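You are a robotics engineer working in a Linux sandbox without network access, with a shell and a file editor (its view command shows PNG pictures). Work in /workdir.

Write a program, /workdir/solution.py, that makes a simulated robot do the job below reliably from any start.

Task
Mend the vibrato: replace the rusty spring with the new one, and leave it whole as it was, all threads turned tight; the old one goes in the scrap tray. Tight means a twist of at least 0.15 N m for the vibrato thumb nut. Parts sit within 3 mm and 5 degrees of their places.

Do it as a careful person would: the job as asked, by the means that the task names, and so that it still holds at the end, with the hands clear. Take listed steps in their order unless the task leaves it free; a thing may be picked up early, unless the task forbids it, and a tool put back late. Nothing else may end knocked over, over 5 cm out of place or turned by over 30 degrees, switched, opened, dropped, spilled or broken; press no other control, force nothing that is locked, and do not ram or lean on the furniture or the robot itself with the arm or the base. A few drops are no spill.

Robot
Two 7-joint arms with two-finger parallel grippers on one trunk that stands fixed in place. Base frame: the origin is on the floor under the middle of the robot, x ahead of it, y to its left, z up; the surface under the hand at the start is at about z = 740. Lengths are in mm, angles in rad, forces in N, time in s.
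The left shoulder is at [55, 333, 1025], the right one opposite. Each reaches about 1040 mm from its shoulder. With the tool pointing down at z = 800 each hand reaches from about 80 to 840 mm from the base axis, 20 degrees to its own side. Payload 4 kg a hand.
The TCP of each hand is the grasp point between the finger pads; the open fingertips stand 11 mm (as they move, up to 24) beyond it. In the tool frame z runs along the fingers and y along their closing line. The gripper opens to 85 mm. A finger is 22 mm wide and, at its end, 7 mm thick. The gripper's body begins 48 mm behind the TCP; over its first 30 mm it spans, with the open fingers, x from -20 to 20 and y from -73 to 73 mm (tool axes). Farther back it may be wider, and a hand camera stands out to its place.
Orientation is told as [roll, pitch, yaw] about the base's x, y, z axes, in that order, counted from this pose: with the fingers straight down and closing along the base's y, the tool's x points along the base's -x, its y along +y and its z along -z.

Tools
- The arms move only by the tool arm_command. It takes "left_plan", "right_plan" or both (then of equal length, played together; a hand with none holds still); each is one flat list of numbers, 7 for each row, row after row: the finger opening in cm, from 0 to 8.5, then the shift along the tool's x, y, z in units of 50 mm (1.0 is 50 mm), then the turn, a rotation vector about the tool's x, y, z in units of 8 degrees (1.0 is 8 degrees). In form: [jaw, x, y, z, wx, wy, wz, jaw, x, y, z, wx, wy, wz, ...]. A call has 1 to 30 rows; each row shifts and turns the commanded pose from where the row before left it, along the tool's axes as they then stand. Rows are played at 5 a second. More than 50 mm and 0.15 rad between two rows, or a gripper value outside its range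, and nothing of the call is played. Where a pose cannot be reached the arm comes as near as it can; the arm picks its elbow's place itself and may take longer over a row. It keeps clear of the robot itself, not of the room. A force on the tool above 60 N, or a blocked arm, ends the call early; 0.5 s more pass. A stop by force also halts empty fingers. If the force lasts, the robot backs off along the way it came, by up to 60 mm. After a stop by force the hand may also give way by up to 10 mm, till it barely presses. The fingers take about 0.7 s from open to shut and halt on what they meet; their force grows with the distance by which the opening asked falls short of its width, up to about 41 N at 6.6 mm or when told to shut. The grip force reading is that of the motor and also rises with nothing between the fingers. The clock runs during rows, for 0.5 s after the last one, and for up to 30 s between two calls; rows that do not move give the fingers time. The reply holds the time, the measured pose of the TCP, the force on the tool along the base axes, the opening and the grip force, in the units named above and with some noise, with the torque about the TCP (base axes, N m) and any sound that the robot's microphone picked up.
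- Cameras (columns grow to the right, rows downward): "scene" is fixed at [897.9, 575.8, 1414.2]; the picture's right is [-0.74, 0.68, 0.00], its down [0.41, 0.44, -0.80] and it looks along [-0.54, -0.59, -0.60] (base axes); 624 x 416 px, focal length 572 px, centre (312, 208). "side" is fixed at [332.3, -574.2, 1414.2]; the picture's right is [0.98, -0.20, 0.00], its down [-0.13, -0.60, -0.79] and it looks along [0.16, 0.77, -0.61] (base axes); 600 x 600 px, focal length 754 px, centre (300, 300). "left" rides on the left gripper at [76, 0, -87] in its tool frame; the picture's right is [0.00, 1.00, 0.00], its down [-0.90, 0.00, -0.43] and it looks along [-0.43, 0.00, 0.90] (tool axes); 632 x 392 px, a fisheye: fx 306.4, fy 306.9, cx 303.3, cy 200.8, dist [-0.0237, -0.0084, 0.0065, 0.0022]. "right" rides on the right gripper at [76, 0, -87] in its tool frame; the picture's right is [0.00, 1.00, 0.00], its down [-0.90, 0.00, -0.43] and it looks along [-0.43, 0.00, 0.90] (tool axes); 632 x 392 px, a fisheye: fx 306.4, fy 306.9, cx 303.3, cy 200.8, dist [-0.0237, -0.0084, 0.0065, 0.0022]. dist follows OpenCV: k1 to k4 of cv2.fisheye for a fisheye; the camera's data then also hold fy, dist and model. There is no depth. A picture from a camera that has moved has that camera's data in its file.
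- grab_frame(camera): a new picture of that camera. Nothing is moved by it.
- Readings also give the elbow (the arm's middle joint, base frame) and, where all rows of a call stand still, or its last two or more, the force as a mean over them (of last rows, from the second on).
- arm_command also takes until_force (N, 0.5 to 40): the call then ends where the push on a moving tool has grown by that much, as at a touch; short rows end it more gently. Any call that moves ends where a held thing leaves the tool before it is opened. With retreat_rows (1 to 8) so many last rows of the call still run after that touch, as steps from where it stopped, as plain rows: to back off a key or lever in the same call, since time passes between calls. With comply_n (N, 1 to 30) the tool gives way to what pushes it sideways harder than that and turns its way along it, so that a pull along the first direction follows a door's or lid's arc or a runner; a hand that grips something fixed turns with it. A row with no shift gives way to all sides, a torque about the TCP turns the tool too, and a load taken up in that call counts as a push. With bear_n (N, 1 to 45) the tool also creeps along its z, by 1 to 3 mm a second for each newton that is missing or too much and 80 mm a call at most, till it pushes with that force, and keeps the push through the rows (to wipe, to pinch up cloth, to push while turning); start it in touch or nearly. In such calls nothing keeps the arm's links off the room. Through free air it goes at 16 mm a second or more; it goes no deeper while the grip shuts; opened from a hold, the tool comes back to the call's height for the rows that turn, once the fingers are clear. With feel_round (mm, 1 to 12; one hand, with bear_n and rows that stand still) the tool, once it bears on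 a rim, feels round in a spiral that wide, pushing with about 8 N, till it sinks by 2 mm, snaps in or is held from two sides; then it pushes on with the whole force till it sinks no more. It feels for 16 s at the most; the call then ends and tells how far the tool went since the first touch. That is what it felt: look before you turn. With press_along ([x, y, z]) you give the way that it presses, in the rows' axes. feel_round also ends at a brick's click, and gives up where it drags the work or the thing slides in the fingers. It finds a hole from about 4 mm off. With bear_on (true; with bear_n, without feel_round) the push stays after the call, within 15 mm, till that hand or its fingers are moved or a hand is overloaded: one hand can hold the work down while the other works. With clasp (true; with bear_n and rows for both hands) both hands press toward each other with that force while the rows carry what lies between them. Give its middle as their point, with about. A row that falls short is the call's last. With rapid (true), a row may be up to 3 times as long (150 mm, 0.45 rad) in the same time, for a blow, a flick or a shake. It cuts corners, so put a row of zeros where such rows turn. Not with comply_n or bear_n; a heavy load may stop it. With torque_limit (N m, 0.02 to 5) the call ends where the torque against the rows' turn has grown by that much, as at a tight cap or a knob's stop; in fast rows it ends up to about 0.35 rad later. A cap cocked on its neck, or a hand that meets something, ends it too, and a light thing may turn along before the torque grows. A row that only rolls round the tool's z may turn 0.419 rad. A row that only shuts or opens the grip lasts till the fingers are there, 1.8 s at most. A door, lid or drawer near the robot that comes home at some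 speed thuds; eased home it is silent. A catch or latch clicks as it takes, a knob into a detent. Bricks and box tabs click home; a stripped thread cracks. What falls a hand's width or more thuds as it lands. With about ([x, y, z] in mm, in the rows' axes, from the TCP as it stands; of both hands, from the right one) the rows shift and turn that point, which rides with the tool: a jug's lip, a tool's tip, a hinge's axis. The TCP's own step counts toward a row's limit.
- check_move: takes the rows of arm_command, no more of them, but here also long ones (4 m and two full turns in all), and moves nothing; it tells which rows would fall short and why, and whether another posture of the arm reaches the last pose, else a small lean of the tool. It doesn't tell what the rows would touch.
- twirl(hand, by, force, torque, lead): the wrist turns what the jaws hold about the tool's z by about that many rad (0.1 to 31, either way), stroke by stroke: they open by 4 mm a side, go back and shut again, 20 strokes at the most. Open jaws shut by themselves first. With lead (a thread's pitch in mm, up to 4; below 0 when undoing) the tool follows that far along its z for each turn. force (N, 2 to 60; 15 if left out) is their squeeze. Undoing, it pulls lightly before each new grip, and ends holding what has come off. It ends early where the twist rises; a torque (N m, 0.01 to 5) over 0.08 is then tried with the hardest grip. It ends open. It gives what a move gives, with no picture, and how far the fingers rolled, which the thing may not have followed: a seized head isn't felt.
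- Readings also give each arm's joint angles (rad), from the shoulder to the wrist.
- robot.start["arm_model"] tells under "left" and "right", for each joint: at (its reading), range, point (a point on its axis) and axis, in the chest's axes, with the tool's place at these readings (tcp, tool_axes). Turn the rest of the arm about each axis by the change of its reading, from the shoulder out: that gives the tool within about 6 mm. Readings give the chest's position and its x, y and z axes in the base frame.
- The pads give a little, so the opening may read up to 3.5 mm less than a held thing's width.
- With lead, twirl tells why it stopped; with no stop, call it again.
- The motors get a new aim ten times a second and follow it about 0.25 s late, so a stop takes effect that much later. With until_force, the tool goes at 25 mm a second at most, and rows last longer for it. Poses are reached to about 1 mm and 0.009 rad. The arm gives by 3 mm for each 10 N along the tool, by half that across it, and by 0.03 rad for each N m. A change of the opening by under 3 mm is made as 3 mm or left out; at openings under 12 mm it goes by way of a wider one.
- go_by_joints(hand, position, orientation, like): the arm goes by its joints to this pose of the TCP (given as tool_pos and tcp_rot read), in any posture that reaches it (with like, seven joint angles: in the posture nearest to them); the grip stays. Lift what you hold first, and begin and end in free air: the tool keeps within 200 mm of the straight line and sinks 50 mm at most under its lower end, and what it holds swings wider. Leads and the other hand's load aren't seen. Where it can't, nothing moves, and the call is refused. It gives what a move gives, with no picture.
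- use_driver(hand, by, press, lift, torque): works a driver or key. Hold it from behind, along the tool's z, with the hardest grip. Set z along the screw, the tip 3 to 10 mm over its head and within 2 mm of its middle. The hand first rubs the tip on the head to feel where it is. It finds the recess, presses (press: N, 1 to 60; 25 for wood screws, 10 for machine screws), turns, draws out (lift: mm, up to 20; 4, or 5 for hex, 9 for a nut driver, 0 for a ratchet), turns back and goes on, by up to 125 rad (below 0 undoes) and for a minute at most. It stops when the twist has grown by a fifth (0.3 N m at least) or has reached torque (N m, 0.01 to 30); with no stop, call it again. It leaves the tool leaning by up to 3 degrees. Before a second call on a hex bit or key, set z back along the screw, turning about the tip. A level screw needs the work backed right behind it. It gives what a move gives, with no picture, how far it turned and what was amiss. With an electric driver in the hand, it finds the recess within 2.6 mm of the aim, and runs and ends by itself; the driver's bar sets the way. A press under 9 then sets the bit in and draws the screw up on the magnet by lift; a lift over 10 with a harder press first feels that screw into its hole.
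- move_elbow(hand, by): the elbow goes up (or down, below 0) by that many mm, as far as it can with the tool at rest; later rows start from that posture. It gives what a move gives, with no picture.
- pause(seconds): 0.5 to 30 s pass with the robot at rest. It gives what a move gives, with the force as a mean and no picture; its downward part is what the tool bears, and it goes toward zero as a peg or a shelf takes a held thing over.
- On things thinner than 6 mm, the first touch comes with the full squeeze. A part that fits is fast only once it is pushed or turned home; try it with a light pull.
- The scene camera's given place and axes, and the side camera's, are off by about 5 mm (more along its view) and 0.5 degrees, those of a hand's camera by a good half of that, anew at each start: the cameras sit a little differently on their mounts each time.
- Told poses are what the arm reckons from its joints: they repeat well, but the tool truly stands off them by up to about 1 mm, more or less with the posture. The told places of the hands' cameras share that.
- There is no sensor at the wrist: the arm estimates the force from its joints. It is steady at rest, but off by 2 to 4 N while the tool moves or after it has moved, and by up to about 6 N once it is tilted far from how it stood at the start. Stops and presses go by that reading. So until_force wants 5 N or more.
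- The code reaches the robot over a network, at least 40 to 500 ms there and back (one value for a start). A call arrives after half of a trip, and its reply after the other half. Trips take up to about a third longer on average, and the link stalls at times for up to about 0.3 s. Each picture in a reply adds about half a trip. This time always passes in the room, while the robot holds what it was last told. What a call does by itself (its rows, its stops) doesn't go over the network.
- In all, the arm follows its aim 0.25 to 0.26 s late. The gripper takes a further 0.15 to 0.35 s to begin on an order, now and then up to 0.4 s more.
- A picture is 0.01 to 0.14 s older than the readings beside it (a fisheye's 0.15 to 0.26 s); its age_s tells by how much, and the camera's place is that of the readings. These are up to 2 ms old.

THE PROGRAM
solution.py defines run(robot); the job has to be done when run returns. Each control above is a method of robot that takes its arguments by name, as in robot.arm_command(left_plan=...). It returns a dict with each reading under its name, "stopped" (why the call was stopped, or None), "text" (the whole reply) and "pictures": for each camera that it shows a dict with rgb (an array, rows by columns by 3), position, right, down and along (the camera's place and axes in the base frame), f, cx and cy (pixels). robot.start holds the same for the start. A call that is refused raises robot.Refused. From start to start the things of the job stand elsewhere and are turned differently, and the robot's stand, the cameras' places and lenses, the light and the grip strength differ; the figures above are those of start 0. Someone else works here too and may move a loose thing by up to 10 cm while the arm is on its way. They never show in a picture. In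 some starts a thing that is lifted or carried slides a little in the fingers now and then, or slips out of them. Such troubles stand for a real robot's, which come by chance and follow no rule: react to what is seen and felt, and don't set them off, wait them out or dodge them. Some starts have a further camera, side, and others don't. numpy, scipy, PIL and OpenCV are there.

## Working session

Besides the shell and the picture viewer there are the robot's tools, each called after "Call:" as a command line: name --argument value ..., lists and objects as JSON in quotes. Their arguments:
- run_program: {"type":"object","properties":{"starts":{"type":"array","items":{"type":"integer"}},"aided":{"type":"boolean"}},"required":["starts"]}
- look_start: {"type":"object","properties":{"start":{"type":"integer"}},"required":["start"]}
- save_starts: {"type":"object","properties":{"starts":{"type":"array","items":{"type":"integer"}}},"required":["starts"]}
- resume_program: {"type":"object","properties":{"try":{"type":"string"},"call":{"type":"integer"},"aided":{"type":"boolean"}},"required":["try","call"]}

Start 0 reads:
clock: 0.0
left_tool_pos: [414.1, 352.1, 1102.1]
left_tcp_rot: [0.0, -0.001, 0.0]
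left_wrist_force: [0.0, 0.0, 0.0]
left_moment: [0.0, 0.0, 0.0]
left_grip_width: 85.1
left_gripper_force: 0.0
left_joint angles: [-1.049, 0.625, -1.745, 1.546, 0.62, 1.691, 2.491]
left_elbow: [169.0, 545.1, 1370.0]
right_tool_pos: [538.1, -75.7, 1015.4]
right_tcp_rot: [-0.002, 0.0, 0.0]
right_wrist_force: [0.0, 0.0, 0.0]
right_moment: [0.0, 0.0, 0.0]
right_grip_width: 85.1
right_gripper_force: 0.1
right_joint angles: [0.264, 0.625, -0.44, 1.138, 0.255, 1.431, 2.477]
right_elbow: [296.8, -271.9, 1367.9]
chest position: [-0.1, 0.0, 1024.7]
chest axes: [[1.0, 0.0, 0.0], [0.0, 1.0, 0.0], [0.0, 0.0, 1.0]]
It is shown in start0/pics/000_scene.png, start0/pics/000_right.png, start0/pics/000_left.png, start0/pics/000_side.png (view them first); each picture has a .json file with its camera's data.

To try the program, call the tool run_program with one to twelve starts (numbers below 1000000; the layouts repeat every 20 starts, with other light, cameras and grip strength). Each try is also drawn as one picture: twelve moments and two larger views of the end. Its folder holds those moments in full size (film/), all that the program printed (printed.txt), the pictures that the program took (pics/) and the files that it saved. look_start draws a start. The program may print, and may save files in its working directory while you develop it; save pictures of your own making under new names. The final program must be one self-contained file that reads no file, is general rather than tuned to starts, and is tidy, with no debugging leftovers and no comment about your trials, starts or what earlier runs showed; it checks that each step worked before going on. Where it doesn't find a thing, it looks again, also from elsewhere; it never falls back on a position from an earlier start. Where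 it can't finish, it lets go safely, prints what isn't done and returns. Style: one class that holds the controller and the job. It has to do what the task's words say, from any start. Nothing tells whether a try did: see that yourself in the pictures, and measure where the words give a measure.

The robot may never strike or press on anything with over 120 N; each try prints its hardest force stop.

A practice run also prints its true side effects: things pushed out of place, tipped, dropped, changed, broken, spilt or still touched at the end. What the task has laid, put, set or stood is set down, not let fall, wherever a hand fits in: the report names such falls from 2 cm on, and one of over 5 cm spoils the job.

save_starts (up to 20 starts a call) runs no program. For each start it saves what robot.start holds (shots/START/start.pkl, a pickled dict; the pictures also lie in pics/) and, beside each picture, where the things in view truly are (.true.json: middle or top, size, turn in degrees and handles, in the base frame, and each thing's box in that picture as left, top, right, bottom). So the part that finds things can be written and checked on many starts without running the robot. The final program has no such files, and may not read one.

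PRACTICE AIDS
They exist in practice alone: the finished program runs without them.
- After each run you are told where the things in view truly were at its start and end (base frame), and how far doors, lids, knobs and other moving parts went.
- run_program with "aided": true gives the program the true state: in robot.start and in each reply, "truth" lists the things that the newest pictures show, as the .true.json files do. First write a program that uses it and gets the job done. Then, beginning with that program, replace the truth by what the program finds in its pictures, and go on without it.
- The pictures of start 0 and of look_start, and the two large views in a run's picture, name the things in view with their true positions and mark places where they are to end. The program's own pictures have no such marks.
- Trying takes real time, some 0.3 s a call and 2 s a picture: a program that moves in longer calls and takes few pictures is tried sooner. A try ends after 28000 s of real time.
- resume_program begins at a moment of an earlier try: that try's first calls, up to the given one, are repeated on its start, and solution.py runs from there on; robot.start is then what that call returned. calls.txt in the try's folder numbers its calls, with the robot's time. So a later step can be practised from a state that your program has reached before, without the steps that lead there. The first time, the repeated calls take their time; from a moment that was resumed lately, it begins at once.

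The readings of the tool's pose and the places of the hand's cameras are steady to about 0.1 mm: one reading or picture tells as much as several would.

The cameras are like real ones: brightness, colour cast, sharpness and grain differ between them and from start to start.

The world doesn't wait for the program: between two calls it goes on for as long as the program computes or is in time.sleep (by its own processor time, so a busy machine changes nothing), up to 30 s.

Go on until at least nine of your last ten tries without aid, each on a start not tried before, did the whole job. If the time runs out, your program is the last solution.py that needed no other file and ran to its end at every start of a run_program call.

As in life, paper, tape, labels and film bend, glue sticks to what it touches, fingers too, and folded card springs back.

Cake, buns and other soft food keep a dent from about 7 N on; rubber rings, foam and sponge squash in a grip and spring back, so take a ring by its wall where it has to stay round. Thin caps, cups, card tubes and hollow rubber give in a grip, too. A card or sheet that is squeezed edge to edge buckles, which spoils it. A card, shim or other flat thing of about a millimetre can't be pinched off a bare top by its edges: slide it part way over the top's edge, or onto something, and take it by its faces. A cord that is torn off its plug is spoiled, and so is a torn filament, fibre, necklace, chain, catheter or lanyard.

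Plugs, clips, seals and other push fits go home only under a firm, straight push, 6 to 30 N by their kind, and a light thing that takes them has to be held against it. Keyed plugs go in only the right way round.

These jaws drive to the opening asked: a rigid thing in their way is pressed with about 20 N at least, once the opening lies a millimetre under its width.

```bash
cd /workdir; ls -laR . | head -60; cat start0/pics/*.json; nproc; free -g; python3 -V; pip list 2>/dev/null
```

```text
.:
total 16
drwxr-xr-x  4 agent agent 4096 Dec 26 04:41 .
drwxr-xr-x 22 root  root  4096 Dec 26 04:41 ..
drwxr-xr-x  2 agent agent 4096 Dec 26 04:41 pics
drwxr-xr-x  3 agent agent 4096 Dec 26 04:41 start0

./pics:
total 8
drwxr-xr-x 2 agent agent 4096 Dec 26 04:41 .
drwxr-xr-x 4 agent agent 4096 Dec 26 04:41 ..

./start0:
total 12
drwxr-xr-x 3 agent agent 4096 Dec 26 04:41 .
drwxr-xr-x 4 agent agent 4096 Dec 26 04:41 ..
drwxr-xr-x 2 agent agent 4096 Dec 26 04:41 pics

./start0/pics:
total 1676
drwxr-xr-x 2 agent agent   4096 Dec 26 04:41 .
drwxr-xr-x 3 agent agent   4096 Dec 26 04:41 ..
-rw-r--r-- 1 agent agent    267 Jan  1  1970 000_left.json
-rw-r--r-- 1 agent agent 307376 Jan  1  1970 000_left.png
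-rw-r--r-- 1 agent agent    271 Jan  1  1970 000_right.json
-rw-r--r-- 1 agent agent 317786 Jan  1  1970 000_right.png
-rw-r--r-- 1 agent agent    195 Jan  1  1970 000_scene.json
-rw-r--r-- 1 agent agent 445407 Jan  1  1970 000_scene.png
-rw-r--r-- 1 agent agent    195 Jan  1  1970 000_side.json
-rw-r--r-- 1 agent agent 614034 Jan  1  1970 000_side.png
{"position": [338.5, 353.4, 1187.6], "right": [-0.0002, 1.0, 0.0003], "down": [0.9017, 0.0, 0.4322], "along": [0.4322, 0.0004, -0.9017], "f": 306.4, "cx": 303.3, "cy": 200.8, "fy": 306.9, "dist": [-0.0237, -0.0084, 0.0065, 0.0022], "model": "fisheye", "age_s": 0.189}{"position": [460.6, -74.5, 1102.5], "right": [0.0015, 1.0, -0.0008], "down": [0.9024, -0.0009, 0.4309], "along": [0.4309, -0.0014, -0.9024], "f": 306.4, "cx": 303.3, "cy": 200.8, "fy": 306.9, "dist": [-0.0237, -0.0084, 0.0065, 0.0022], "model": "fisheye", "age_s": 0.24}{"position": [897.9, 575.8, 1414.2], "right": [-0.737, 0.6758, 0.0], "down": [0.4052, 0.4419, -0.8003], "along": [-0.5409, -0.5899, -0.5996], "f": 571.5, "cx": 312.0, "cy": 208.0, "age_s": 0.075}{"position": [332.3, -574.2, 1414.2], "right": [0.9788, -0.205, 0.0], "down": [-0.1256, -0.5997, -0.7903], "along": [0.162, 0.7735, -0.6127], "f": 754.0, "cx": 300.0, "cy": 300.0, "age_s": 0.062}2
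               total        used        free      shared  buff/cache   available
Mem:               3           0           3           0           0           3
Swap:              0           0           0
Python 3.13.15
```

View /workdir/start0/pics/000_scene.png

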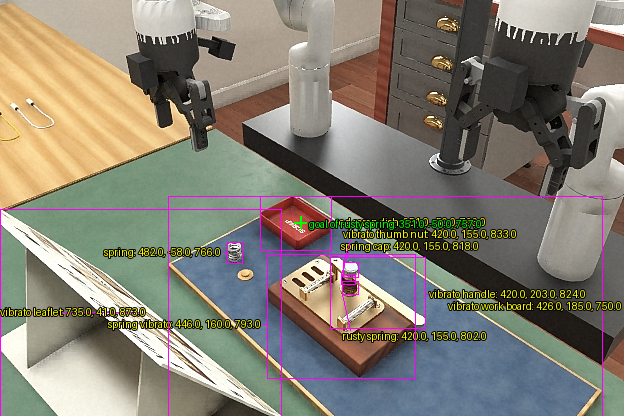

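View /workdir/start0/pics/000_right.png

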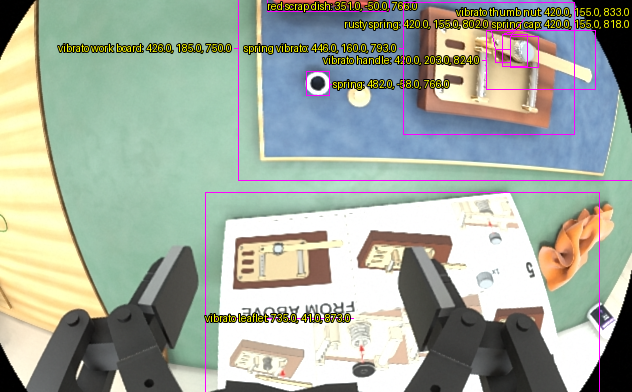

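View /workdir/start0/pics/000_left.png

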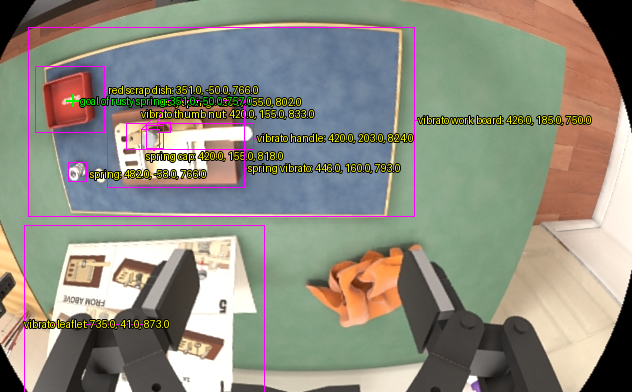

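View /workdir/start0/pics/000_side.png

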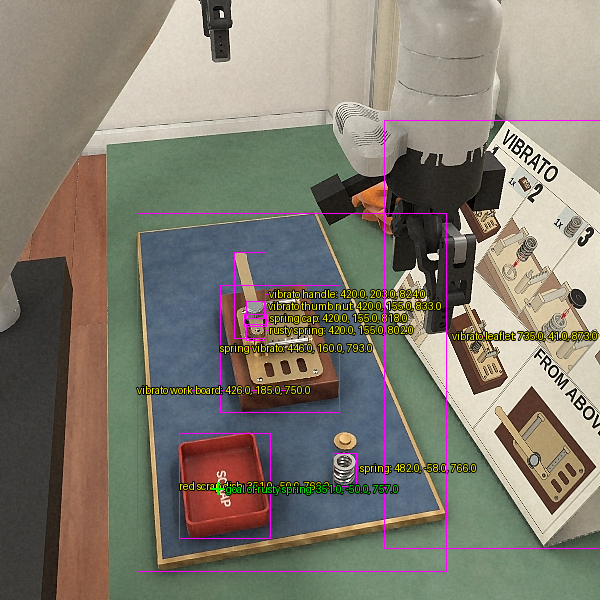

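Call:
save_starts --starts '[0,1,2,3,4,5,6,7,8,9,10,11,12,13,14,15,16,17,18,19]'

```text
shots/0: start.pkl, pics/000_scene.true.json, pics/000_right.true.json, pics/000_left.true.json, pics/000_side.true.json
shots/1: start.pkl, pics/000_scene.true.json, pics/000_right.true.json, pics/000_left.true.json, pics/000_side.true.json
shots/2: start.pkl, pics/000_scene.true.json, pics/000_right.true.json, pics/000_left.true.json, pics/000_side.true.json
shots/3: start.pkl, pics/000_scene.true.json, pics/000_right.true.json, pics/000_left.true.json, pics/000_side.true.json
shots/4: start.pkl, pics/000_scene.true.json, pics/000_right.true.json, pics/000_left.true.json, pics/000_side.true.json
shots/5: start.pkl, pics/000_scene.true.json, pics/000_right.true.json, pics/000_left.true.json, pics/000_side.true.json
shots/6: start.pkl, pics/000_scene.true.json, pics/000_right.true.json, pics/000_left.true.json, pics/000_side.true.json
shots/7: start.pkl, pics/000_scene.true.json, pics/000_right.true.json, pics/000_left.true.json, pics/000_side.true.json
shots/8: start.pkl, pics/000_scene.true.json, pics/000_right.true.json, pics/000_left.true.json, pics/000_side.true.json
shots/9: start.pkl, pics/000_scene.true.json, pics/000_right.true.json, pics/000_left.true.json, pics/000_side.true.json
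shots/10: start.pkl, pics/000_scene.true.json, pics/000_right.true.json, pics/000_left.true.json, pics/000_side.true.json
shots/11: start.pkl, pics/000_scene.true.json, pics/000_right.true.json, pics/000_left.true.json, pics/000_side.true.json
shots/12: start.pkl, pics/000_scene.true.json, pics/000_right.true.json, pics/000_left.true.json, pics/000_side.true.json
shots/13: start.pkl, pics/000_scene.true.json, pics/000_right.true.json, pics/000_left.true.json, pics/000_side.true.json
shots/14: start.pkl, pics/000_scene.true.json, pics/000_right.true.json, pics/000_left.true.json, pics/000_side.true.json
shots/15: start.pkl, pics/000_scene.true.json, pics/000_right.true.json, pics/000_left.true.json, pics/000_side.true.json
shots/16: start.pkl, pics/000_scene.true.json, pics/000_right.true.json, pics/000_left.true.json, pics/000_side.true.json
shots/17: start.pkl, pics/000_scene.true.json, pics/000_right.true.json, pics/000_left.true.json, pics/000_side.true.json
shots/18: start.pkl, pics/000_scene.true.json, pics/000_right.true.json, pics/000_left.true.json, pics/000_side.true.json
shots/19: start.pkl, pics/000_scene.true.json, pics/000_right.true.json, pics/000_left.true.json, pics/000_side.true.json
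```

```bash
cd /workdir; ls -R shots/0; cat shots/0/pics/000_side.true.json; echo; python3 -c "
import pickle,pprint
s=pickle.load(open('shots/0/start.pkl','rb'))
for k,v in s.items():
    if k=='pictures':
        for c,p in v.items(): print(c,{a:(b.shape if a=='rgb' else b) for a,b in p.items()})
    else: print(k,':',v)
"; python3 -c "
import numpy,scipy,cv2,PIL;print(numpy.__version__,scipy.__version__,cv2.__version__,PIL.__version__)"; python3 -c "import matplotlib"; python3 -c "import mujoco"; which gcc
```

```text
shots/0:
pics
start.pkl

shots/0/pics:
000_left.json
000_left.png
000_left.true.json
000_right.json
000_right.png
000_right.true.json
000_scene.json
000_scene.png
000_scene.true.json
000_side.json
000_side.png
000_side.true.json
{"time_s": 0.0, "things": [{"name": "spring", "centre": [482.0, -58.0, 766.0], "size": [24.0, 24.0, 26.0], "yaw": 78.0, "tilt": 0, "foot_top_z": [753.0, 779.0], "box": [333, 453, 356, 486]}, {"name": "spring cap", "centre": [420.0, 155.0, 818.0], "size": [28.0, 28.0, 6.0], "yaw": -90.0, "tilt": 0, "foot_top_z": [815.0, 821.0], "box": [244, 314, 266, 326]}, {"name": "vibrato handle", "centre": [420.0, 203.0, 824.0], "size": [178.0, 24.0, 6.0], "yaw": -90.0, "tilt": 0, "foot_top_z": [821.0, 827.0], "box": [234, 252, 265, 338]}, {"name": "vibrato thumb nut", "centre": [420.0, 155.0, 833.0], "size": [22.0, 22.0, 12.0], "yaw": -90.0, "tilt": 0, "foot_top_z": [827.0, 839.0], "box": [246, 301, 264, 318]}, {"name": "rusty spring", "centre": [420.0, 155.0, 802.0], "size": [24.0, 24.0, 26.0], "yaw": -90.0, "tilt": 0, "foot_top_z": [789.0, 815.0], "box": [246, 324, 265, 340]}, {"name": "scrap tray", "top": [351.0, -50.0, 757.0], "size": [96.0, 72.0], "yaw": -90.0}, {"name": "vibrato leaflet", "centre": [735.0, 41.0, 873.0], "size": [420.0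, 193.0, 265.0], "yaw": -84.0, "tilt": 0, "foot_top_z": [740.0, 1005.0], "box": [384, 120, 600, 548]}, {"name": "red scrap dish", "centre": [351.0, -50.0, 766.0], "size": [110.0, 85.0, 26.0], "yaw": -90.0, "tilt": 0, "foot_top_z": [753.0, 779.0], "box": [179, 433, 270, 538]}, {"name": "spring vibrato", "centre": [446.0, 160.0, 793.0], "size": [200.0, 120.0, 81.0], "yaw": -90.0, "tilt": 0, "foot_top_z": [753.0, 834.0], "box": [220, 285, 339, 412]}, {"name": "vibrato work board", "centre": [426.0, 185.0, 750.0], "size": [620.0, 300.0, 20.0], "yaw": -90.0, "tilt": 0, "foot_top_z": [740.0, 760.0], "box": [137, 213, 446, 571]}]}
stopped : None
text : clock: 0.0
left_tool_pos: [414.1, 352.1, 1102.1]
left_tcp_rot: [0.0, -0.001, 0.0]
left_wrist_force: [0.0, 0.0, 0.0]
left_moment: [0.0, 0.0, 0.0]
left_grip_width: 85.1
left_gripper_force: 0.0
left_joint angles: [-1.049, 0.625, -1.745, 1.546, 0.62, 1.691, 2.491]
left_elbow: [169.0, 545.1, 1370.0]
right_tool_pos: [538.1, -75.7, 1015.4]
right_tcp_rot: [-0.002, 0.0, 0.0]
right_wrist_force: [0.0, 0.0, 0.0]
right_moment: [0.0, 0.0, 0.0]
right_grip_width: 85.1
right_gripper_force: 0.1
right_joint angles: [0.264, 0.625, -0.44, 1.138, 0.255, 1.431, 2.477]
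right_elbow: [296.8, -271.9, 1367.9]
chest position: [-0.1, 0.0, 1024.7]
chest axes: [[1.0, 0.0, 0.0], [0.0, 1.0, 0.0], [0.0, 0.0, 1.0]]
clock : 0.0
left_tool_pos : [414.1, 352.1, 1102.1]
left_tcp_rot : [0.0, -0.001, 0.0]
left_wrist_force : [0.0, 0.0, 0.0]
left_moment : [0.0, 0.0, 0.0]
left_grip_width : 85.1
left_gripper_force : 0.0
left_joint angles : [-1.049, 0.625, -1.745, 1.546, 0.62, 1.691, 2.491]
left_elbow : [169.0, 545.1, 1370.0]
right_tool_pos : [538.1, -75.7, 1015.4]
right_tcp_rot : [-0.002, 0.0, 0.0]
right_wrist_force : [0.0, 0.0, 0.0]
right_moment : [0.0, 0.0, 0.0]
right_grip_width : 85.1
right_gripper_force : 0.1
right_joint angles : [0.264, 0.625, -0.44, 1.138, 0.255, 1.431, 2.477]
right_elbow : [296.8, -271.9, 1367.9]
chest position : [-0.1, 0.0, 1024.7]
chest axes : [[1.0, 0.0, 0.0], [0.0, 1.0, 0.0], [0.0, 0.0, 1.0]]
scene {'position': array([ 897.9,  575.8, 1414.2]), 'right': array([-0.737 ,  0.6758,  0.    ]), 'down': array([ 0.4052,  0.4419, -0.8003]), 'along': array([-0.5409, -0.5899, -0.5996]), 'f': 571.5, 'cx': 312.0, 'cy': 208.0, 'age_s': 0.075, 'rgb': (416, 624, 3)}
right {'position': array([ 460.6,  -74.5, 1102.5]), 'right': array([ 1.5e-03,  1.0e+00, -8.0e-04]), 'down': array([ 9.024e-01, -9.000e-04,  4.309e-01]), 'along': array([ 0.4309, -0.0014, -0.9024]), 'f': 306.4, 'cx': 303.3, 'cy': 200.8, 'fy': 306.9, 'dist': array([-0.0237, -0.0084,  0.0065,  0.0022]), 'model': 'fisheye', 'age_s': 0.24, 'rgb': (392, 632, 3)}
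left {'position': array([ 338.5,  353.4, 1187.6]), 'right': array([-2.e-04,  1.e+00,  3.e-04]), 'down': array([0.9017, 0.    , 0.4322]), 'along': array([ 4.322e-01,  4.000e-04, -9.017e-01]), 'f': 306.4, 'cx': 303.3, 'cy': 200.8, 'fy': 306.9, 'dist': array([-0.0237, -0.0084,  0.0065,  0.0022]), 'model': 'fisheye', 'age_s': 0.189, 'rgb': (392, 632, 3)}
side {'position': array([ 332.3, -574.2, 1414.2]), 'right': array([ 0.9788, -0.205 ,  0.    ]), 'down': array([-0.1256, -0.5997, -0.7903]), 'along': array([ 0.162 ,  0.7735, -0.6127]), 'f': 754.0, 'cx': 300.0, 'cy': 300.0, 'age_s': 0.062, 'rgb': (600, 600, 3)}
arm_model : {'left': {'at': [-1.04824, 0.625, -1.7455, 1.54654, 0.62029, 1.69175, 2.49041], 'range': [[-3.05433, 3.05433], [-2.19911, 2.19911], [-3.05433, 3.05433], [0.03491, 2.53073], [-3.05433, 3.05433], [-2.04204, 2.04204], [-3.05433, 3.05433]], 'point': [[60.0, 330.0, -128.4], [55.3, 332.7, 0.0], [111.3, 442.5, 170.6], [169.2, 545.4, 344.9], [330.3, 416.2, 373.8], [413.9, 352.4, 386.7], [413.9, 352.3, 219.2]], 'axis': [[0.0, 0.0, -1.0], [-0.8666, 0.499, 0.0], [0.292, 0.5071, 0.8109], [0.5492, 0.6053, -0.5762], [0.7898, -0.6012, 0.1213], [0.6056, 0.7958, 0.0009], [0.0011, 0.0003, -1.0]], 'slides': [False, False, False, False, False, False, False], 'tcp': [414.1, 352.3, 77.2], 'tool_axes': [[-1.0, -0.0007, -0.0011], [-0.0007, 1.0, 0.0003], [0.0011, 0.0003, -1.0]]}, 'right': {'at': [0.26267, 0.62518, -0.44052, 1.13813, 0.25534, 1.43082, 2.47627], 'range': [[-3.05433, 3.05433], [-2.19911, 2.19911], [-3.05433, 3.05433], [0.03491, 2.53073], [-3.05433, 3.05433], [-2.04204, 2.04204], [-3.05433, 3.05433]], 'point': [[60.0, -330.0, -128.4], [61.4, -335.2, 0.0], [181.9, -309.4, 170.6], [297.2, -272.4, 342.8], [456.0, -140.2, 315.0], [538.5, -75.3, 300.2], [538.3, -75.4, 132.7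]], 'axis': [[0.0, 0.0, 1.0], [-0.2597, 0.9657, 0.0], [-0.5651, -0.152, -0.8109], [-0.5688, 0.7837, 0.2495], [-0.7794, -0.6105, 0.1406], [-0.6167, 0.7872, -0.0006], [0.0006, 0.0012, 1.0]], 'slides': [False, False, False, False, False, False, False], 'tcp': [538.2, -75.6, -9.3], 'tool_axes': [[-1.0, 0.0007, 0.0006], [0.0007, 1.0, -0.0012], [-0.0006, -0.0012, -1.0]]}}
2.3.5 1.16.1 4.12.0 12.3.0Traceback (most recent call last):
  File "<string>", line 1, in <module>
    import matplotlib
ModuleNotFoundError: No module named 'matplotlib'
which: no gcc in (/usr/local/sbin:/usr/local/bin:/usr/sbin:/usr/bin:/sbin:/bin)
```

```bash
cd /workdir; cat > summ.py <<'E'
import json,glob,pickle,sys
for s in map(int,sys.argv[1:]):
    T={}
    for f in glob.glob(f'shots/{s}/pics/*.true.json'):
        for t in json.load(open(f))['things']: T[t['name']]=t
    st=pickle.load(open(f'shots/{s}/start.pkl','rb'))
    print('==',s,list(st['pictures']),st['left_tool_pos'],st['right_tool_pos'],st['left_tcp_rot'],st['chest position'])
    for n in sorted(T):
        t=T[n]; print('   ',n,t.get('centre',t.get('top')),t['size'],t['yaw'],t.get('foot_top_z'))
E
python3 summ.py 0 1 2 3 4 5 6 7 8 9
```

```text
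== 0 ['scene', 'right', 'left', 'side'] [414.1, 352.1, 1102.1] [538.1, -75.7, 1015.4] [0.0, -0.001, 0.0] [-0.1, 0.0, 1024.7]
    red scrap dish [351.0, -50.0, 766.0] [110.0, 85.0, 26.0] -90.0 [753.0, 779.0]
    rusty spring [420.0, 155.0, 802.0] [24.0, 24.0, 26.0] -90.0 [789.0, 815.0]
    scrap tray [351.0, -50.0, 757.0] [96.0, 72.0] -90.0 None
    spring [482.0, -58.0, 766.0] [24.0, 24.0, 26.0] 78.0 [753.0, 779.0]
    spring cap [420.0, 155.0, 818.0] [28.0, 28.0, 6.0] -90.0 [815.0, 821.0]
    spring vibrato [446.0, 160.0, 793.0] [200.0, 120.0, 81.0] -90.0 [753.0, 834.0]
    vibrato handle [420.0, 203.0, 824.0] [178.0, 24.0, 6.0] -90.0 [821.0, 827.0]
    vibrato leaflet [735.0, 41.0, 873.0] [420.0, 193.0, 265.0] -84.0 [740.0, 1005.0]
    vibrato thumb nut [420.0, 155.0, 833.0] [22.0, 22.0, 12.0] -90.0 [827.0, 839.0]
    vibrato work board [426.0, 185.0, 750.0] [620.0, 300.0, 20.0] -90.0 [740.0, 760.0]
== 1 ['scene', 'right', 'left', 'side'] [511.1, 186.4, 1010.5] [501.1, -209.1, 1012.2] [0.0, -0.002, 0.003] [-0.0, -0.0, 1024.7]Traceback (most recent call last):
  File "/workdir/summ.py", line 9, in <module>
    t=T[n]; print('   ',n,t.get('centre',t.get('top')),t['size'],t['yaw'],t.get('foot_top_z'))
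                                                       ~^^^^^^^^
KeyError: 'size'
```

```bash
cd /workdir; python3 - <<'E'
from PIL import Image
for cam,cols,rng,nm in [('scene',3,range(0,9),'a'),('scene',3,range(9,20),'b')]:
    ims=[Image.open(f'shots/{s}/pics/000_{cam}.png') for s in rng]
    w,h=624,416
    rows=(len(ims)+cols-1)//cols
    M=Image.new('RGB',(w*cols,h*rows))
    for i,im in enumerate(ims): M.paste(im.resize((w,h)),((i%cols)*w,(i//cols)*h))
    M.save(f'/tmp/m_{nm}.png')
    print([im.size for im in ims])
E
```

```text
[(624, 416), (624, 416), (624, 416), (624, 416), (624, 416), (624, 416), (624, 416), (624, 416), (624, 416)]
[(624, 416), (624, 416), (624, 416), (624, 416), (624, 416), (624, 416), (624, 416), (624, 416), (624, 416), (624, 416), (624, 416)]
```

View /tmp/m_a.png

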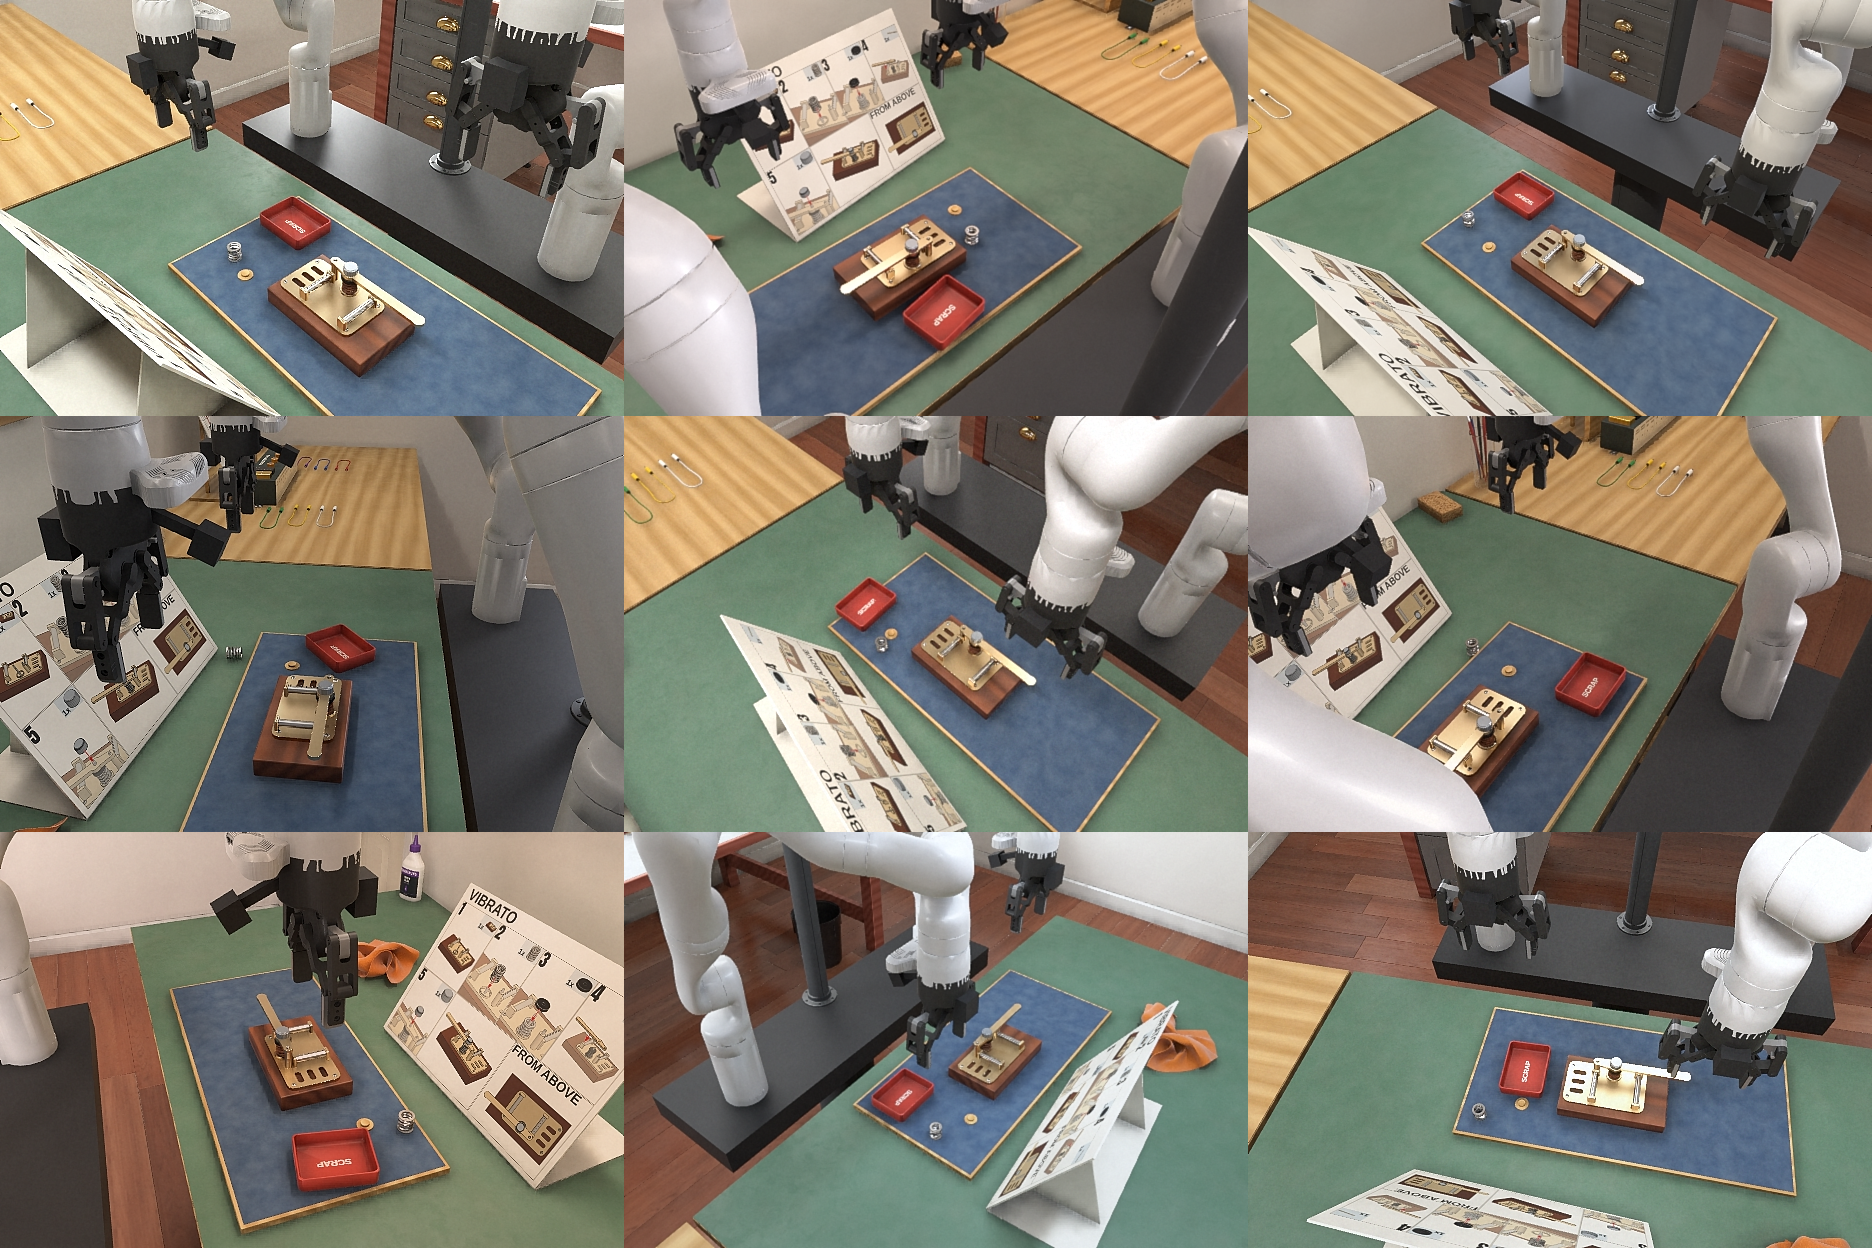

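```bash
cd /workdir; cat > summ.py <<'E'
import json,glob,pickle,sys
for s in map(int,sys.argv[1:]):
    T={}
    for f in glob.glob(f'shots/{s}/pics/*.true.json'):
        for t in json.load(open(f))['things']: T[t['name']]=t
    st=pickle.load(open(f'shots/{s}/start.pkl','rb'))
    print('==',s,len(st['pictures']),st['left_tool_pos'],st['right_tool_pos'])
    for n in sorted(T):
        if n in ('spring cap','scrap tray','rusty spring'): continue
        t=T[n]; print('   ',n,t.get('centre',t.get('top')),t.get('size'),t.get('yaw'),t.get('tilt'))
E
python3 summ.py 1 2 3 4 5 6 7 8 9 10 11 12 13 14 15 16 17 18 19
```

```text
== 1 4 [511.1, 186.4, 1010.5] [501.1, -209.1, 1012.2]
    flannel [665.0, 333.0, 760.0] None None None
    red scrap dish [273.0, 18.0, 766.0] [110.0, 85.0, 26.0] 98.0 0
    spring [368.0, -131.0, 766.0] [24.0, 24.0, 26.0] 97.0 0
    spring vibrato [396.0, 10.0, 793.0] [200.0, 120.0, 81.0] -90.0 0
    vibrato handle [370.0, 53.0, 824.0] [178.0, 24.0, 6.0] -90.0 0
    vibrato leaflet [706.0, -83.0, 873.0] [420.0, 193.0, 265.0] -82.0 0
    vibrato thumb nut [370.0, 5.0, 833.0] [22.0, 22.0, 12.0] -90.0 0
    vibrato work board [376.0, 35.0, 750.0] [620.0, 300.0, 20.0] -90.0 0
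== 2 4 [485.6, 396.8, 1001.6] [438.0, -139.9, 1046.7]
    flannel [815.0, 484.0, 760.0] None None None
    red scrap dish [451.0, -50.0, 766.0] [110.0, 85.0, 26.0] -90.0 0
    spring [576.0, -90.0, 766.0] [24.0, 24.0, 26.0] -92.0 0
    spring vibrato [546.0, 160.0, 793.0] [200.0, 120.0, 81.0] -90.0 0
    vibrato handle [520.0, 203.0, 824.0] [178.0, 24.0, 6.0] -90.0 0
    vibrato thumb nut [520.0, 155.0, 833.0] [22.0, 22.0, 12.0] -90.0 0
    vibrato work board [526.0, 185.0, 750.0] [620.0, 300.0, 20.0] -90.0 0
== 3 4 [521.0, 348.9, 1044.2] [532.8, -106.9, 1008.1]
    flannel [665.0, 433.0, 760.0] None None None
    red scrap dish [367.0, -112.0, 766.0] [110.0, 85.0, 26.0] -51.0 0
    spring [559.0, -93.0, 752.0] [24.0, 24.0, 26.0] -86.0 90
    spring vibrato [396.0, 110.0, 793.0] [200.0, 120.0, 81.0] -90.0 0
    vibrato handle [370.0, 153.0, 824.0] [178.0, 24.0, 6.0] -90.0 0
    vibrato leaflet [718.0, 81.0, 873.0] [420.0, 193.0, 265.0] -97.0 0
    vibrato thumb nut [370.0, 105.0, 833.0] [22.0, 22.0, 12.0] -90.0 0
    vibrato work board [376.0, 135.0, 750.0] [620.0, 300.0, 20.0] -90.0 0
== 4 4 [480.7, 253.0, 1027.5] [450.8, -89.2, 1028.3]
    flannel [715.0, 434.0, 760.0] None None None
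    red scrap dish [485.0, -150.0, 766.0] [110.0, 85.0, 26.0] -175.0 0
    spring [532.0, -49.0, 766.0] [24.0, 24.0, 26.0] -172.0 0
    spring vibrato [446.0, 110.0, 793.0] [200.0, 120.0, 81.0] -90.0 0
    vibrato handle [420.0, 153.0, 824.0] [178.0, 24.0, 6.0] -90.0 0
    vibrato leaflet [727.0, 83.0, 873.0] [420.0, 193.0, 265.0] -99.0 0
    vibrato thumb nut [420.0, 105.0, 833.0] [22.0, 22.0, 12.0] -90.0 0
    vibrato work board [426.0, 135.0, 750.0] [620.0, 300.0, 20.0] -90.0 0
== 5 4 [440.3, 134.5, 1101.3] [472.2, -269.7, 1049.9]
    red scrap dish [301.0, -200.0, 766.0] [110.0, 85.0, 26.0] -90.0 0
    spring [541.0, -177.0, 753.0] [24.0, 24.0, 26.0] 118.0 0
    spring vibrato [396.0, 10.0, 793.0] [200.0, 120.0, 81.0] -90.0 0
    vibrato handle [370.0, 53.0, 824.0] [178.0, 24.0, 6.0] -90.0 0
    vibrato leaflet [718.0, -22.0, 873.0] [420.0, 193.0, 265.0] -84.0 0
    vibrato thumb nut [370.0, 5.0, 833.0] [22.0, 22.0, 12.0] -90.0 0
    vibrato work board [376.0, 35.0, 750.0] [620.0, 300.0, 20.0] -90.0 0
== 6 4 [519.3, 278.9, 1043.3] [435.0, -149.7, 1061.3]
    flannel [765.0, 434.0, 760.0] None None None
    red scrap dish [474.0, -117.0, 766.0] [110.0, 85.0, 26.0] 168.0 0
    spring [601.0, -85.0, 766.0] [24.0, 24.0, 26.0] -21.0 0
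    spring vibrato [496.0, 110.0, 793.0] [200.0, 120.0, 81.0] -90.0 0
    vibrato handle [470.0, 153.0, 824.0] [178.0, 24.0, 6.0] -90.0 0
    vibrato leaflet [800.0, -25.0, 873.0] [420.0, 193.0, 265.0] -86.0 0
    vibrato thumb nut [470.0, 105.0, 833.0] [22.0, 22.0, 12.0] -90.0 0
    vibrato work board [476.0, 135.0, 750.0] [620.0, 300.0, 20.0] -90.0 0
== 7 4 [432.3, 154.7, 1074.2] [498.7, -216.0, 1036.9]
    red scrap dish [351.0, -150.0, 766.0] [110.0, 85.0, 26.0] -90.0 0
    spring [464.0, -185.0, 766.0] [24.0, 24.0, 26.0] -146.0 0
    spring vibrato [446.0, 60.0, 793.0] [200.0, 120.0, 81.0] -90.0 0
    vibrato handle [420.0, 103.0, 824.0] [178.0, 24.0, 6.0] -90.0 0
    vibrato leaflet [710.0, -40.0, 873.0] [420.0, 193.0, 265.0] -85.0 0
    vibrato thumb nut [420.0, 55.0, 833.0] [22.0, 22.0, 12.0] -90.0 0
    vibrato work board [426.0, 85.0, 750.0] [620.0, 300.0, 20.0] -90.0 0
== 8 4 [528.6, 127.6, 1022.3] [420.0, -186.5, 1098.9]
    flannel [715.0, 334.0, 760.0] None None None
    red scrap dish [426.0, -168.0, 766.0] [110.0, 85.0, 26.0] -178.0 0
    spring [533.0, -232.0, 766.0] [24.0, 24.0, 26.0] 174.0 0
    spring vibrato [446.0, 10.0, 793.0] [200.0, 120.0, 81.0] -90.0 0
    vibrato handle [420.0, 53.0, 824.0] [178.0, 24.0, 6.0] -90.0 0
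    vibrato leaflet [757.0, -114.0, 873.0] [420.0, 193.0, 265.0] -92.0 0
    vibrato thumb nut [420.0, 5.0, 833.0] [22.0, 22.0, 12.0] -90.0 0
    vibrato work board [426.0, 35.0, 750.0] [620.0, 300.0, 20.0] -90.0 0
== 9 4 [444.4, 117.2, 1106.0] [462.7, -285.2, 1059.6]
    red scrap dish [351.0, -250.0, 766.0] [110.0, 85.0, 26.0] -90.0 0
    spring [541.0, -159.0, 766.0] [24.0, 24.0, 26.0] 96.0 0
    spring vibrato [446.0, -40.0, 793.0] [200.0, 120.0, 81.0] -90.0 0
    vibrato handle [420.0, 3.0, 824.0] [178.0, 24.0, 6.0] -90.0 0
    vibrato leaflet [762.0, -165.0, 873.0] [420.0, 193.0, 265.0] -69.0 0
    vibrato thumb nut [420.0, -45.0, 833.0] [22.0, 22.0, 12.0] -90.0 0
    vibrato work board [426.0, -15.0, 750.0] [620.0, 300.0, 20.0] -90.0 0
== 10 4 [456.5, 294.5, 1061.4] [508.6, -191.5, 1038.7]
    flannel [665.0, 383.0, 760.0] None None None
    red scrap dish [417.0, -192.0, 766.0] [110.0, 85.0, 26.0] -19.0 0
    spring [294.0, 59.0, 766.0] [24.0, 24.0, 26.0] 98.0 0
    spring vibrato [396.0, 60.0, 793.0] [200.0, 120.0, 81.0] -90.0 0
    vibrato handle [370.0, 103.0, 824.0] [178.0, 24.0, 6.0] -90.0 0
    vibrato leaflet [695.0, -17.0, 873.0] [420.0, 193.0, 265.0] -82.0 0
    vibrato thumb nut [370.0, 55.0, 833.0] [22.0, 22.0, 12.0] -90.0 0
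    vibrato work board [376.0, 85.0, 750.0] [620.0, 300.0, 20.0] -90.0 0
== 11 4 [499.8, 212.9, 1039.1] [479.3, -255.8, 1049.7]
    flannel [715.0, 334.0, 760.0] None None None
    red scrap dish [505.0, -257.0, 766.0] [110.0, 85.0, 26.0] 38.0 0
    spring [556.0, -58.0, 766.0] [24.0, 24.0, 26.0] -179.0 0
    spring vibrato [446.0, 10.0, 793.0] [200.0, 120.0, 81.0] -90.0 0
    vibrato handle [420.0, 53.0, 824.0] [178.0, 24.0, 6.0] -90.0 0
    vibrato leaflet [733.0, -86.0, 873.0] [420.0, 193.0, 265.0] -85.0 0
    vibrato thumb nut [420.0, 5.0, 833.0] [22.0, 22.0, 12.0] -90.0 0
    vibrato work board [426.0, 35.0, 750.0] [620.0, 300.0, 20.0] -90.0 0
== 12 4 [505.8, 199.9, 1023.0] [481.5, -252.3, 1066.1]
    flannel [715.0, 334.0, 760.0] None None None
    red scrap dish [407.0, -170.0, 766.0] [110.0, 85.0, 26.0] -171.0 0
    spring [573.0, -104.0, 766.0] [24.0, 24.0, 26.0] -144.0 0
    spring vibrato [446.0, 10.0, 793.0] [200.0, 120.0, 81.0] -90.0 0
    vibrato handle [420.0, 53.0, 824.0] [178.0, 24.0, 6.0] -90.0 0
    vibrato leaflet [771.0, -143.0, 873.0] [420.0, 193.0, 265.0] -82.0 0
    vibrato thumb nut [420.0, 5.0, 833.0] [22.0, 22.0, 12.0] -90.0 0
    vibrato work board [426.0, 35.0, 750.0] [620.0, 300.0, 20.0] -90.0 0
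== 13 4 [539.7, 68.7, 1092.7] [439.0, -320.2, 1095.1]
    flannel [715.0, 284.0, 760.0] None None None
    red scrap dish [393.0, -210.0, 766.0] [110.0, 85.0, 26.0] 162.0 0
    spring [521.0, -195.0, 766.0] [24.0, 24.0, 26.0] 137.0 0
    spring vibrato [446.0, -40.0, 793.0] [200.0, 120.0, 81.0] -90.0 0
    vibrato handle [420.0, 3.0, 824.0] [178.0, 24.0, 6.0] -90.0 0
    vibrato leaflet [720.0, -201.0, 873.0] [420.0, 193.0, 265.0] -82.0 0
    vibrato thumb nut [420.0, -45.0, 833.0] [22.0, 22.0, 12.0] -90.0 0
    vibrato work board [426.0, -15.0, 750.0] [620.0, 300.0, 20.0] -90.0 0
== 14 4 [444.5, 117.4, 1050.5] [478.9, -257.3, 1014.4]
    red scrap dish [401.0, -200.0, 766.0] [110.0, 85.0, 26.0] -90.0 0
    spring [486.0, -210.0, 766.0] [24.0, 24.0, 26.0] 122.0 0
    spring vibrato [496.0, 10.0, 793.0] [200.0, 120.0, 81.0] -90.0 0
    vibrato handle [470.0, 53.0, 824.0] [178.0, 24.0, 6.0] -90.0 0
    vibrato leaflet [787.0, -127.0, 873.0] [420.0, 193.0, 265.0] -97.0 0
    vibrato thumb nut [470.0, 5.0, 833.0] [22.0, 22.0, 12.0] -90.0 0
    vibrato work board [476.0, 35.0, 750.0] [620.0, 300.0, 20.0] -90.0 0
== 15 4 [432.0, 157.3, 1105.6] [436.3, -145.4, 1106.7]
    red scrap dish [301.0, -150.0, 766.0] [110.0, 85.0, 26.0] -90.0 0
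    spring [454.0, -160.0, 766.0] [24.0, 24.0, 26.0] 165.0 0
    spring vibrato [396.0, 60.0, 793.0] [200.0, 120.0, 81.0] -90.0 0
    vibrato handle [370.0, 103.0, 824.0] [178.0, 24.0, 6.0] -90.0 0
    vibrato leaflet [680.0, 17.0, 873.0] [420.0, 193.0, 265.0] -89.0 0
    vibrato thumb nut [370.0, 55.0, 833.0] [22.0, 22.0, 12.0] -90.0 0
    vibrato work board [376.0, 85.0, 750.0] [620.0, 300.0, 20.0] -90.0 0
== 16 4 [478.7, 256.7, 1009.9] [442.9, -123.8, 1080.7]
    flannel [765.0, 433.0, 760.0] None None None
    red scrap dish [488.0, -90.0, 766.0] [110.0, 85.0, 26.0] 96.0 0
    spring [580.0, -152.0, 766.0] [24.0, 24.0, 26.0] -53.0 0
    spring vibrato [496.0, 110.0, 793.0] [200.0, 120.0, 81.0] -90.0 0
    vibrato handle [470.0, 153.0, 824.0] [178.0, 24.0, 6.0] -90.0 0
    vibrato leaflet [759.0, 54.0, 873.0] [420.0, 193.0, 265.0] -88.0 0
    vibrato thumb nut [470.0, 105.0, 833.0] [22.0, 22.0, 12.0] -90.0 0
    vibrato work board [476.0, 135.0, 750.0] [620.0, 300.0, 20.0] -90.0 0
== 17 4 [516.5, 169.0, 1043.6] [483.2, -248.5, 1076.4]
    flannel [665.0, 333.0, 760.0] None None None
    red scrap dish [518.0, -151.0, 766.0] [110.0, 85.0, 26.0] -95.0 0
    spring [407.0, -217.0, 766.0] [24.0, 24.0, 26.0] 77.0 0
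    spring vibrato [396.0, 10.0, 793.0] [200.0, 120.0, 81.0] -90.0 0
    vibrato handle [370.0, 53.0, 824.0] [178.0, 24.0, 6.0] -90.0 0
    vibrato leaflet [707.0, -65.0, 873.0] [420.0, 193.0, 265.0] -92.0 0
    vibrato thumb nut [370.0, 5.0, 833.0] [22.0, 22.0, 12.0] -90.0 0
    vibrato work board [376.0, 35.0, 750.0] [620.0, 300.0, 20.0] -90.0 0
== 18 4 [442.0, 128.6, 1049.8] [499.1, -215.1, 1033.0]
    flannel [665.0, 333.0, 760.0] None None None
    red scrap dish [371.0, -186.0, 766.0] [110.0, 85.0, 26.0] 82.0 0
    spring [539.0, -152.0, 753.0] [24.0, 24.0, 26.0] 150.0 0
    spring vibrato [396.0, 10.0, 793.0] [200.0, 120.0, 81.0] -90.0 0
    vibrato handle [370.0, 53.0, 824.0] [178.0, 24.0, 6.0] -90.0 0
    vibrato leaflet [703.0, -20.0, 873.0] [420.0, 193.0, 265.0] -86.0 0
    vibrato thumb nut [370.0, 5.0, 833.0] [22.0, 22.0, 12.0] -90.0 0
    vibrato work board [376.0, 35.0, 750.0] [620.0, 300.0, 20.0] -90.0 0
== 19 4 [485.8, 243.3, 1016.8] [440.6, -131.6, 1076.2]
    red scrap dish [509.0, -92.0, 766.0] [110.0, 85.0, 26.0] -63.0 0
    spring [663.0, 18.0, 766.0] [24.0, 24.0, 26.0] -123.0 0
    spring vibrato [546.0, 110.0, 793.0] [200.0, 120.0, 81.0] -90.0 0
    vibrato handle [520.0, 153.0, 824.0] [178.0, 24.0, 6.0] -90.0 0
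    vibrato thumb nut [520.0, 105.0, 833.0] [22.0, 22.0, 12.0] -90.0 0
    vibrato work board [526.0, 135.0, 750.0] [620.0, 300.0, 20.0] -90.0 0
```

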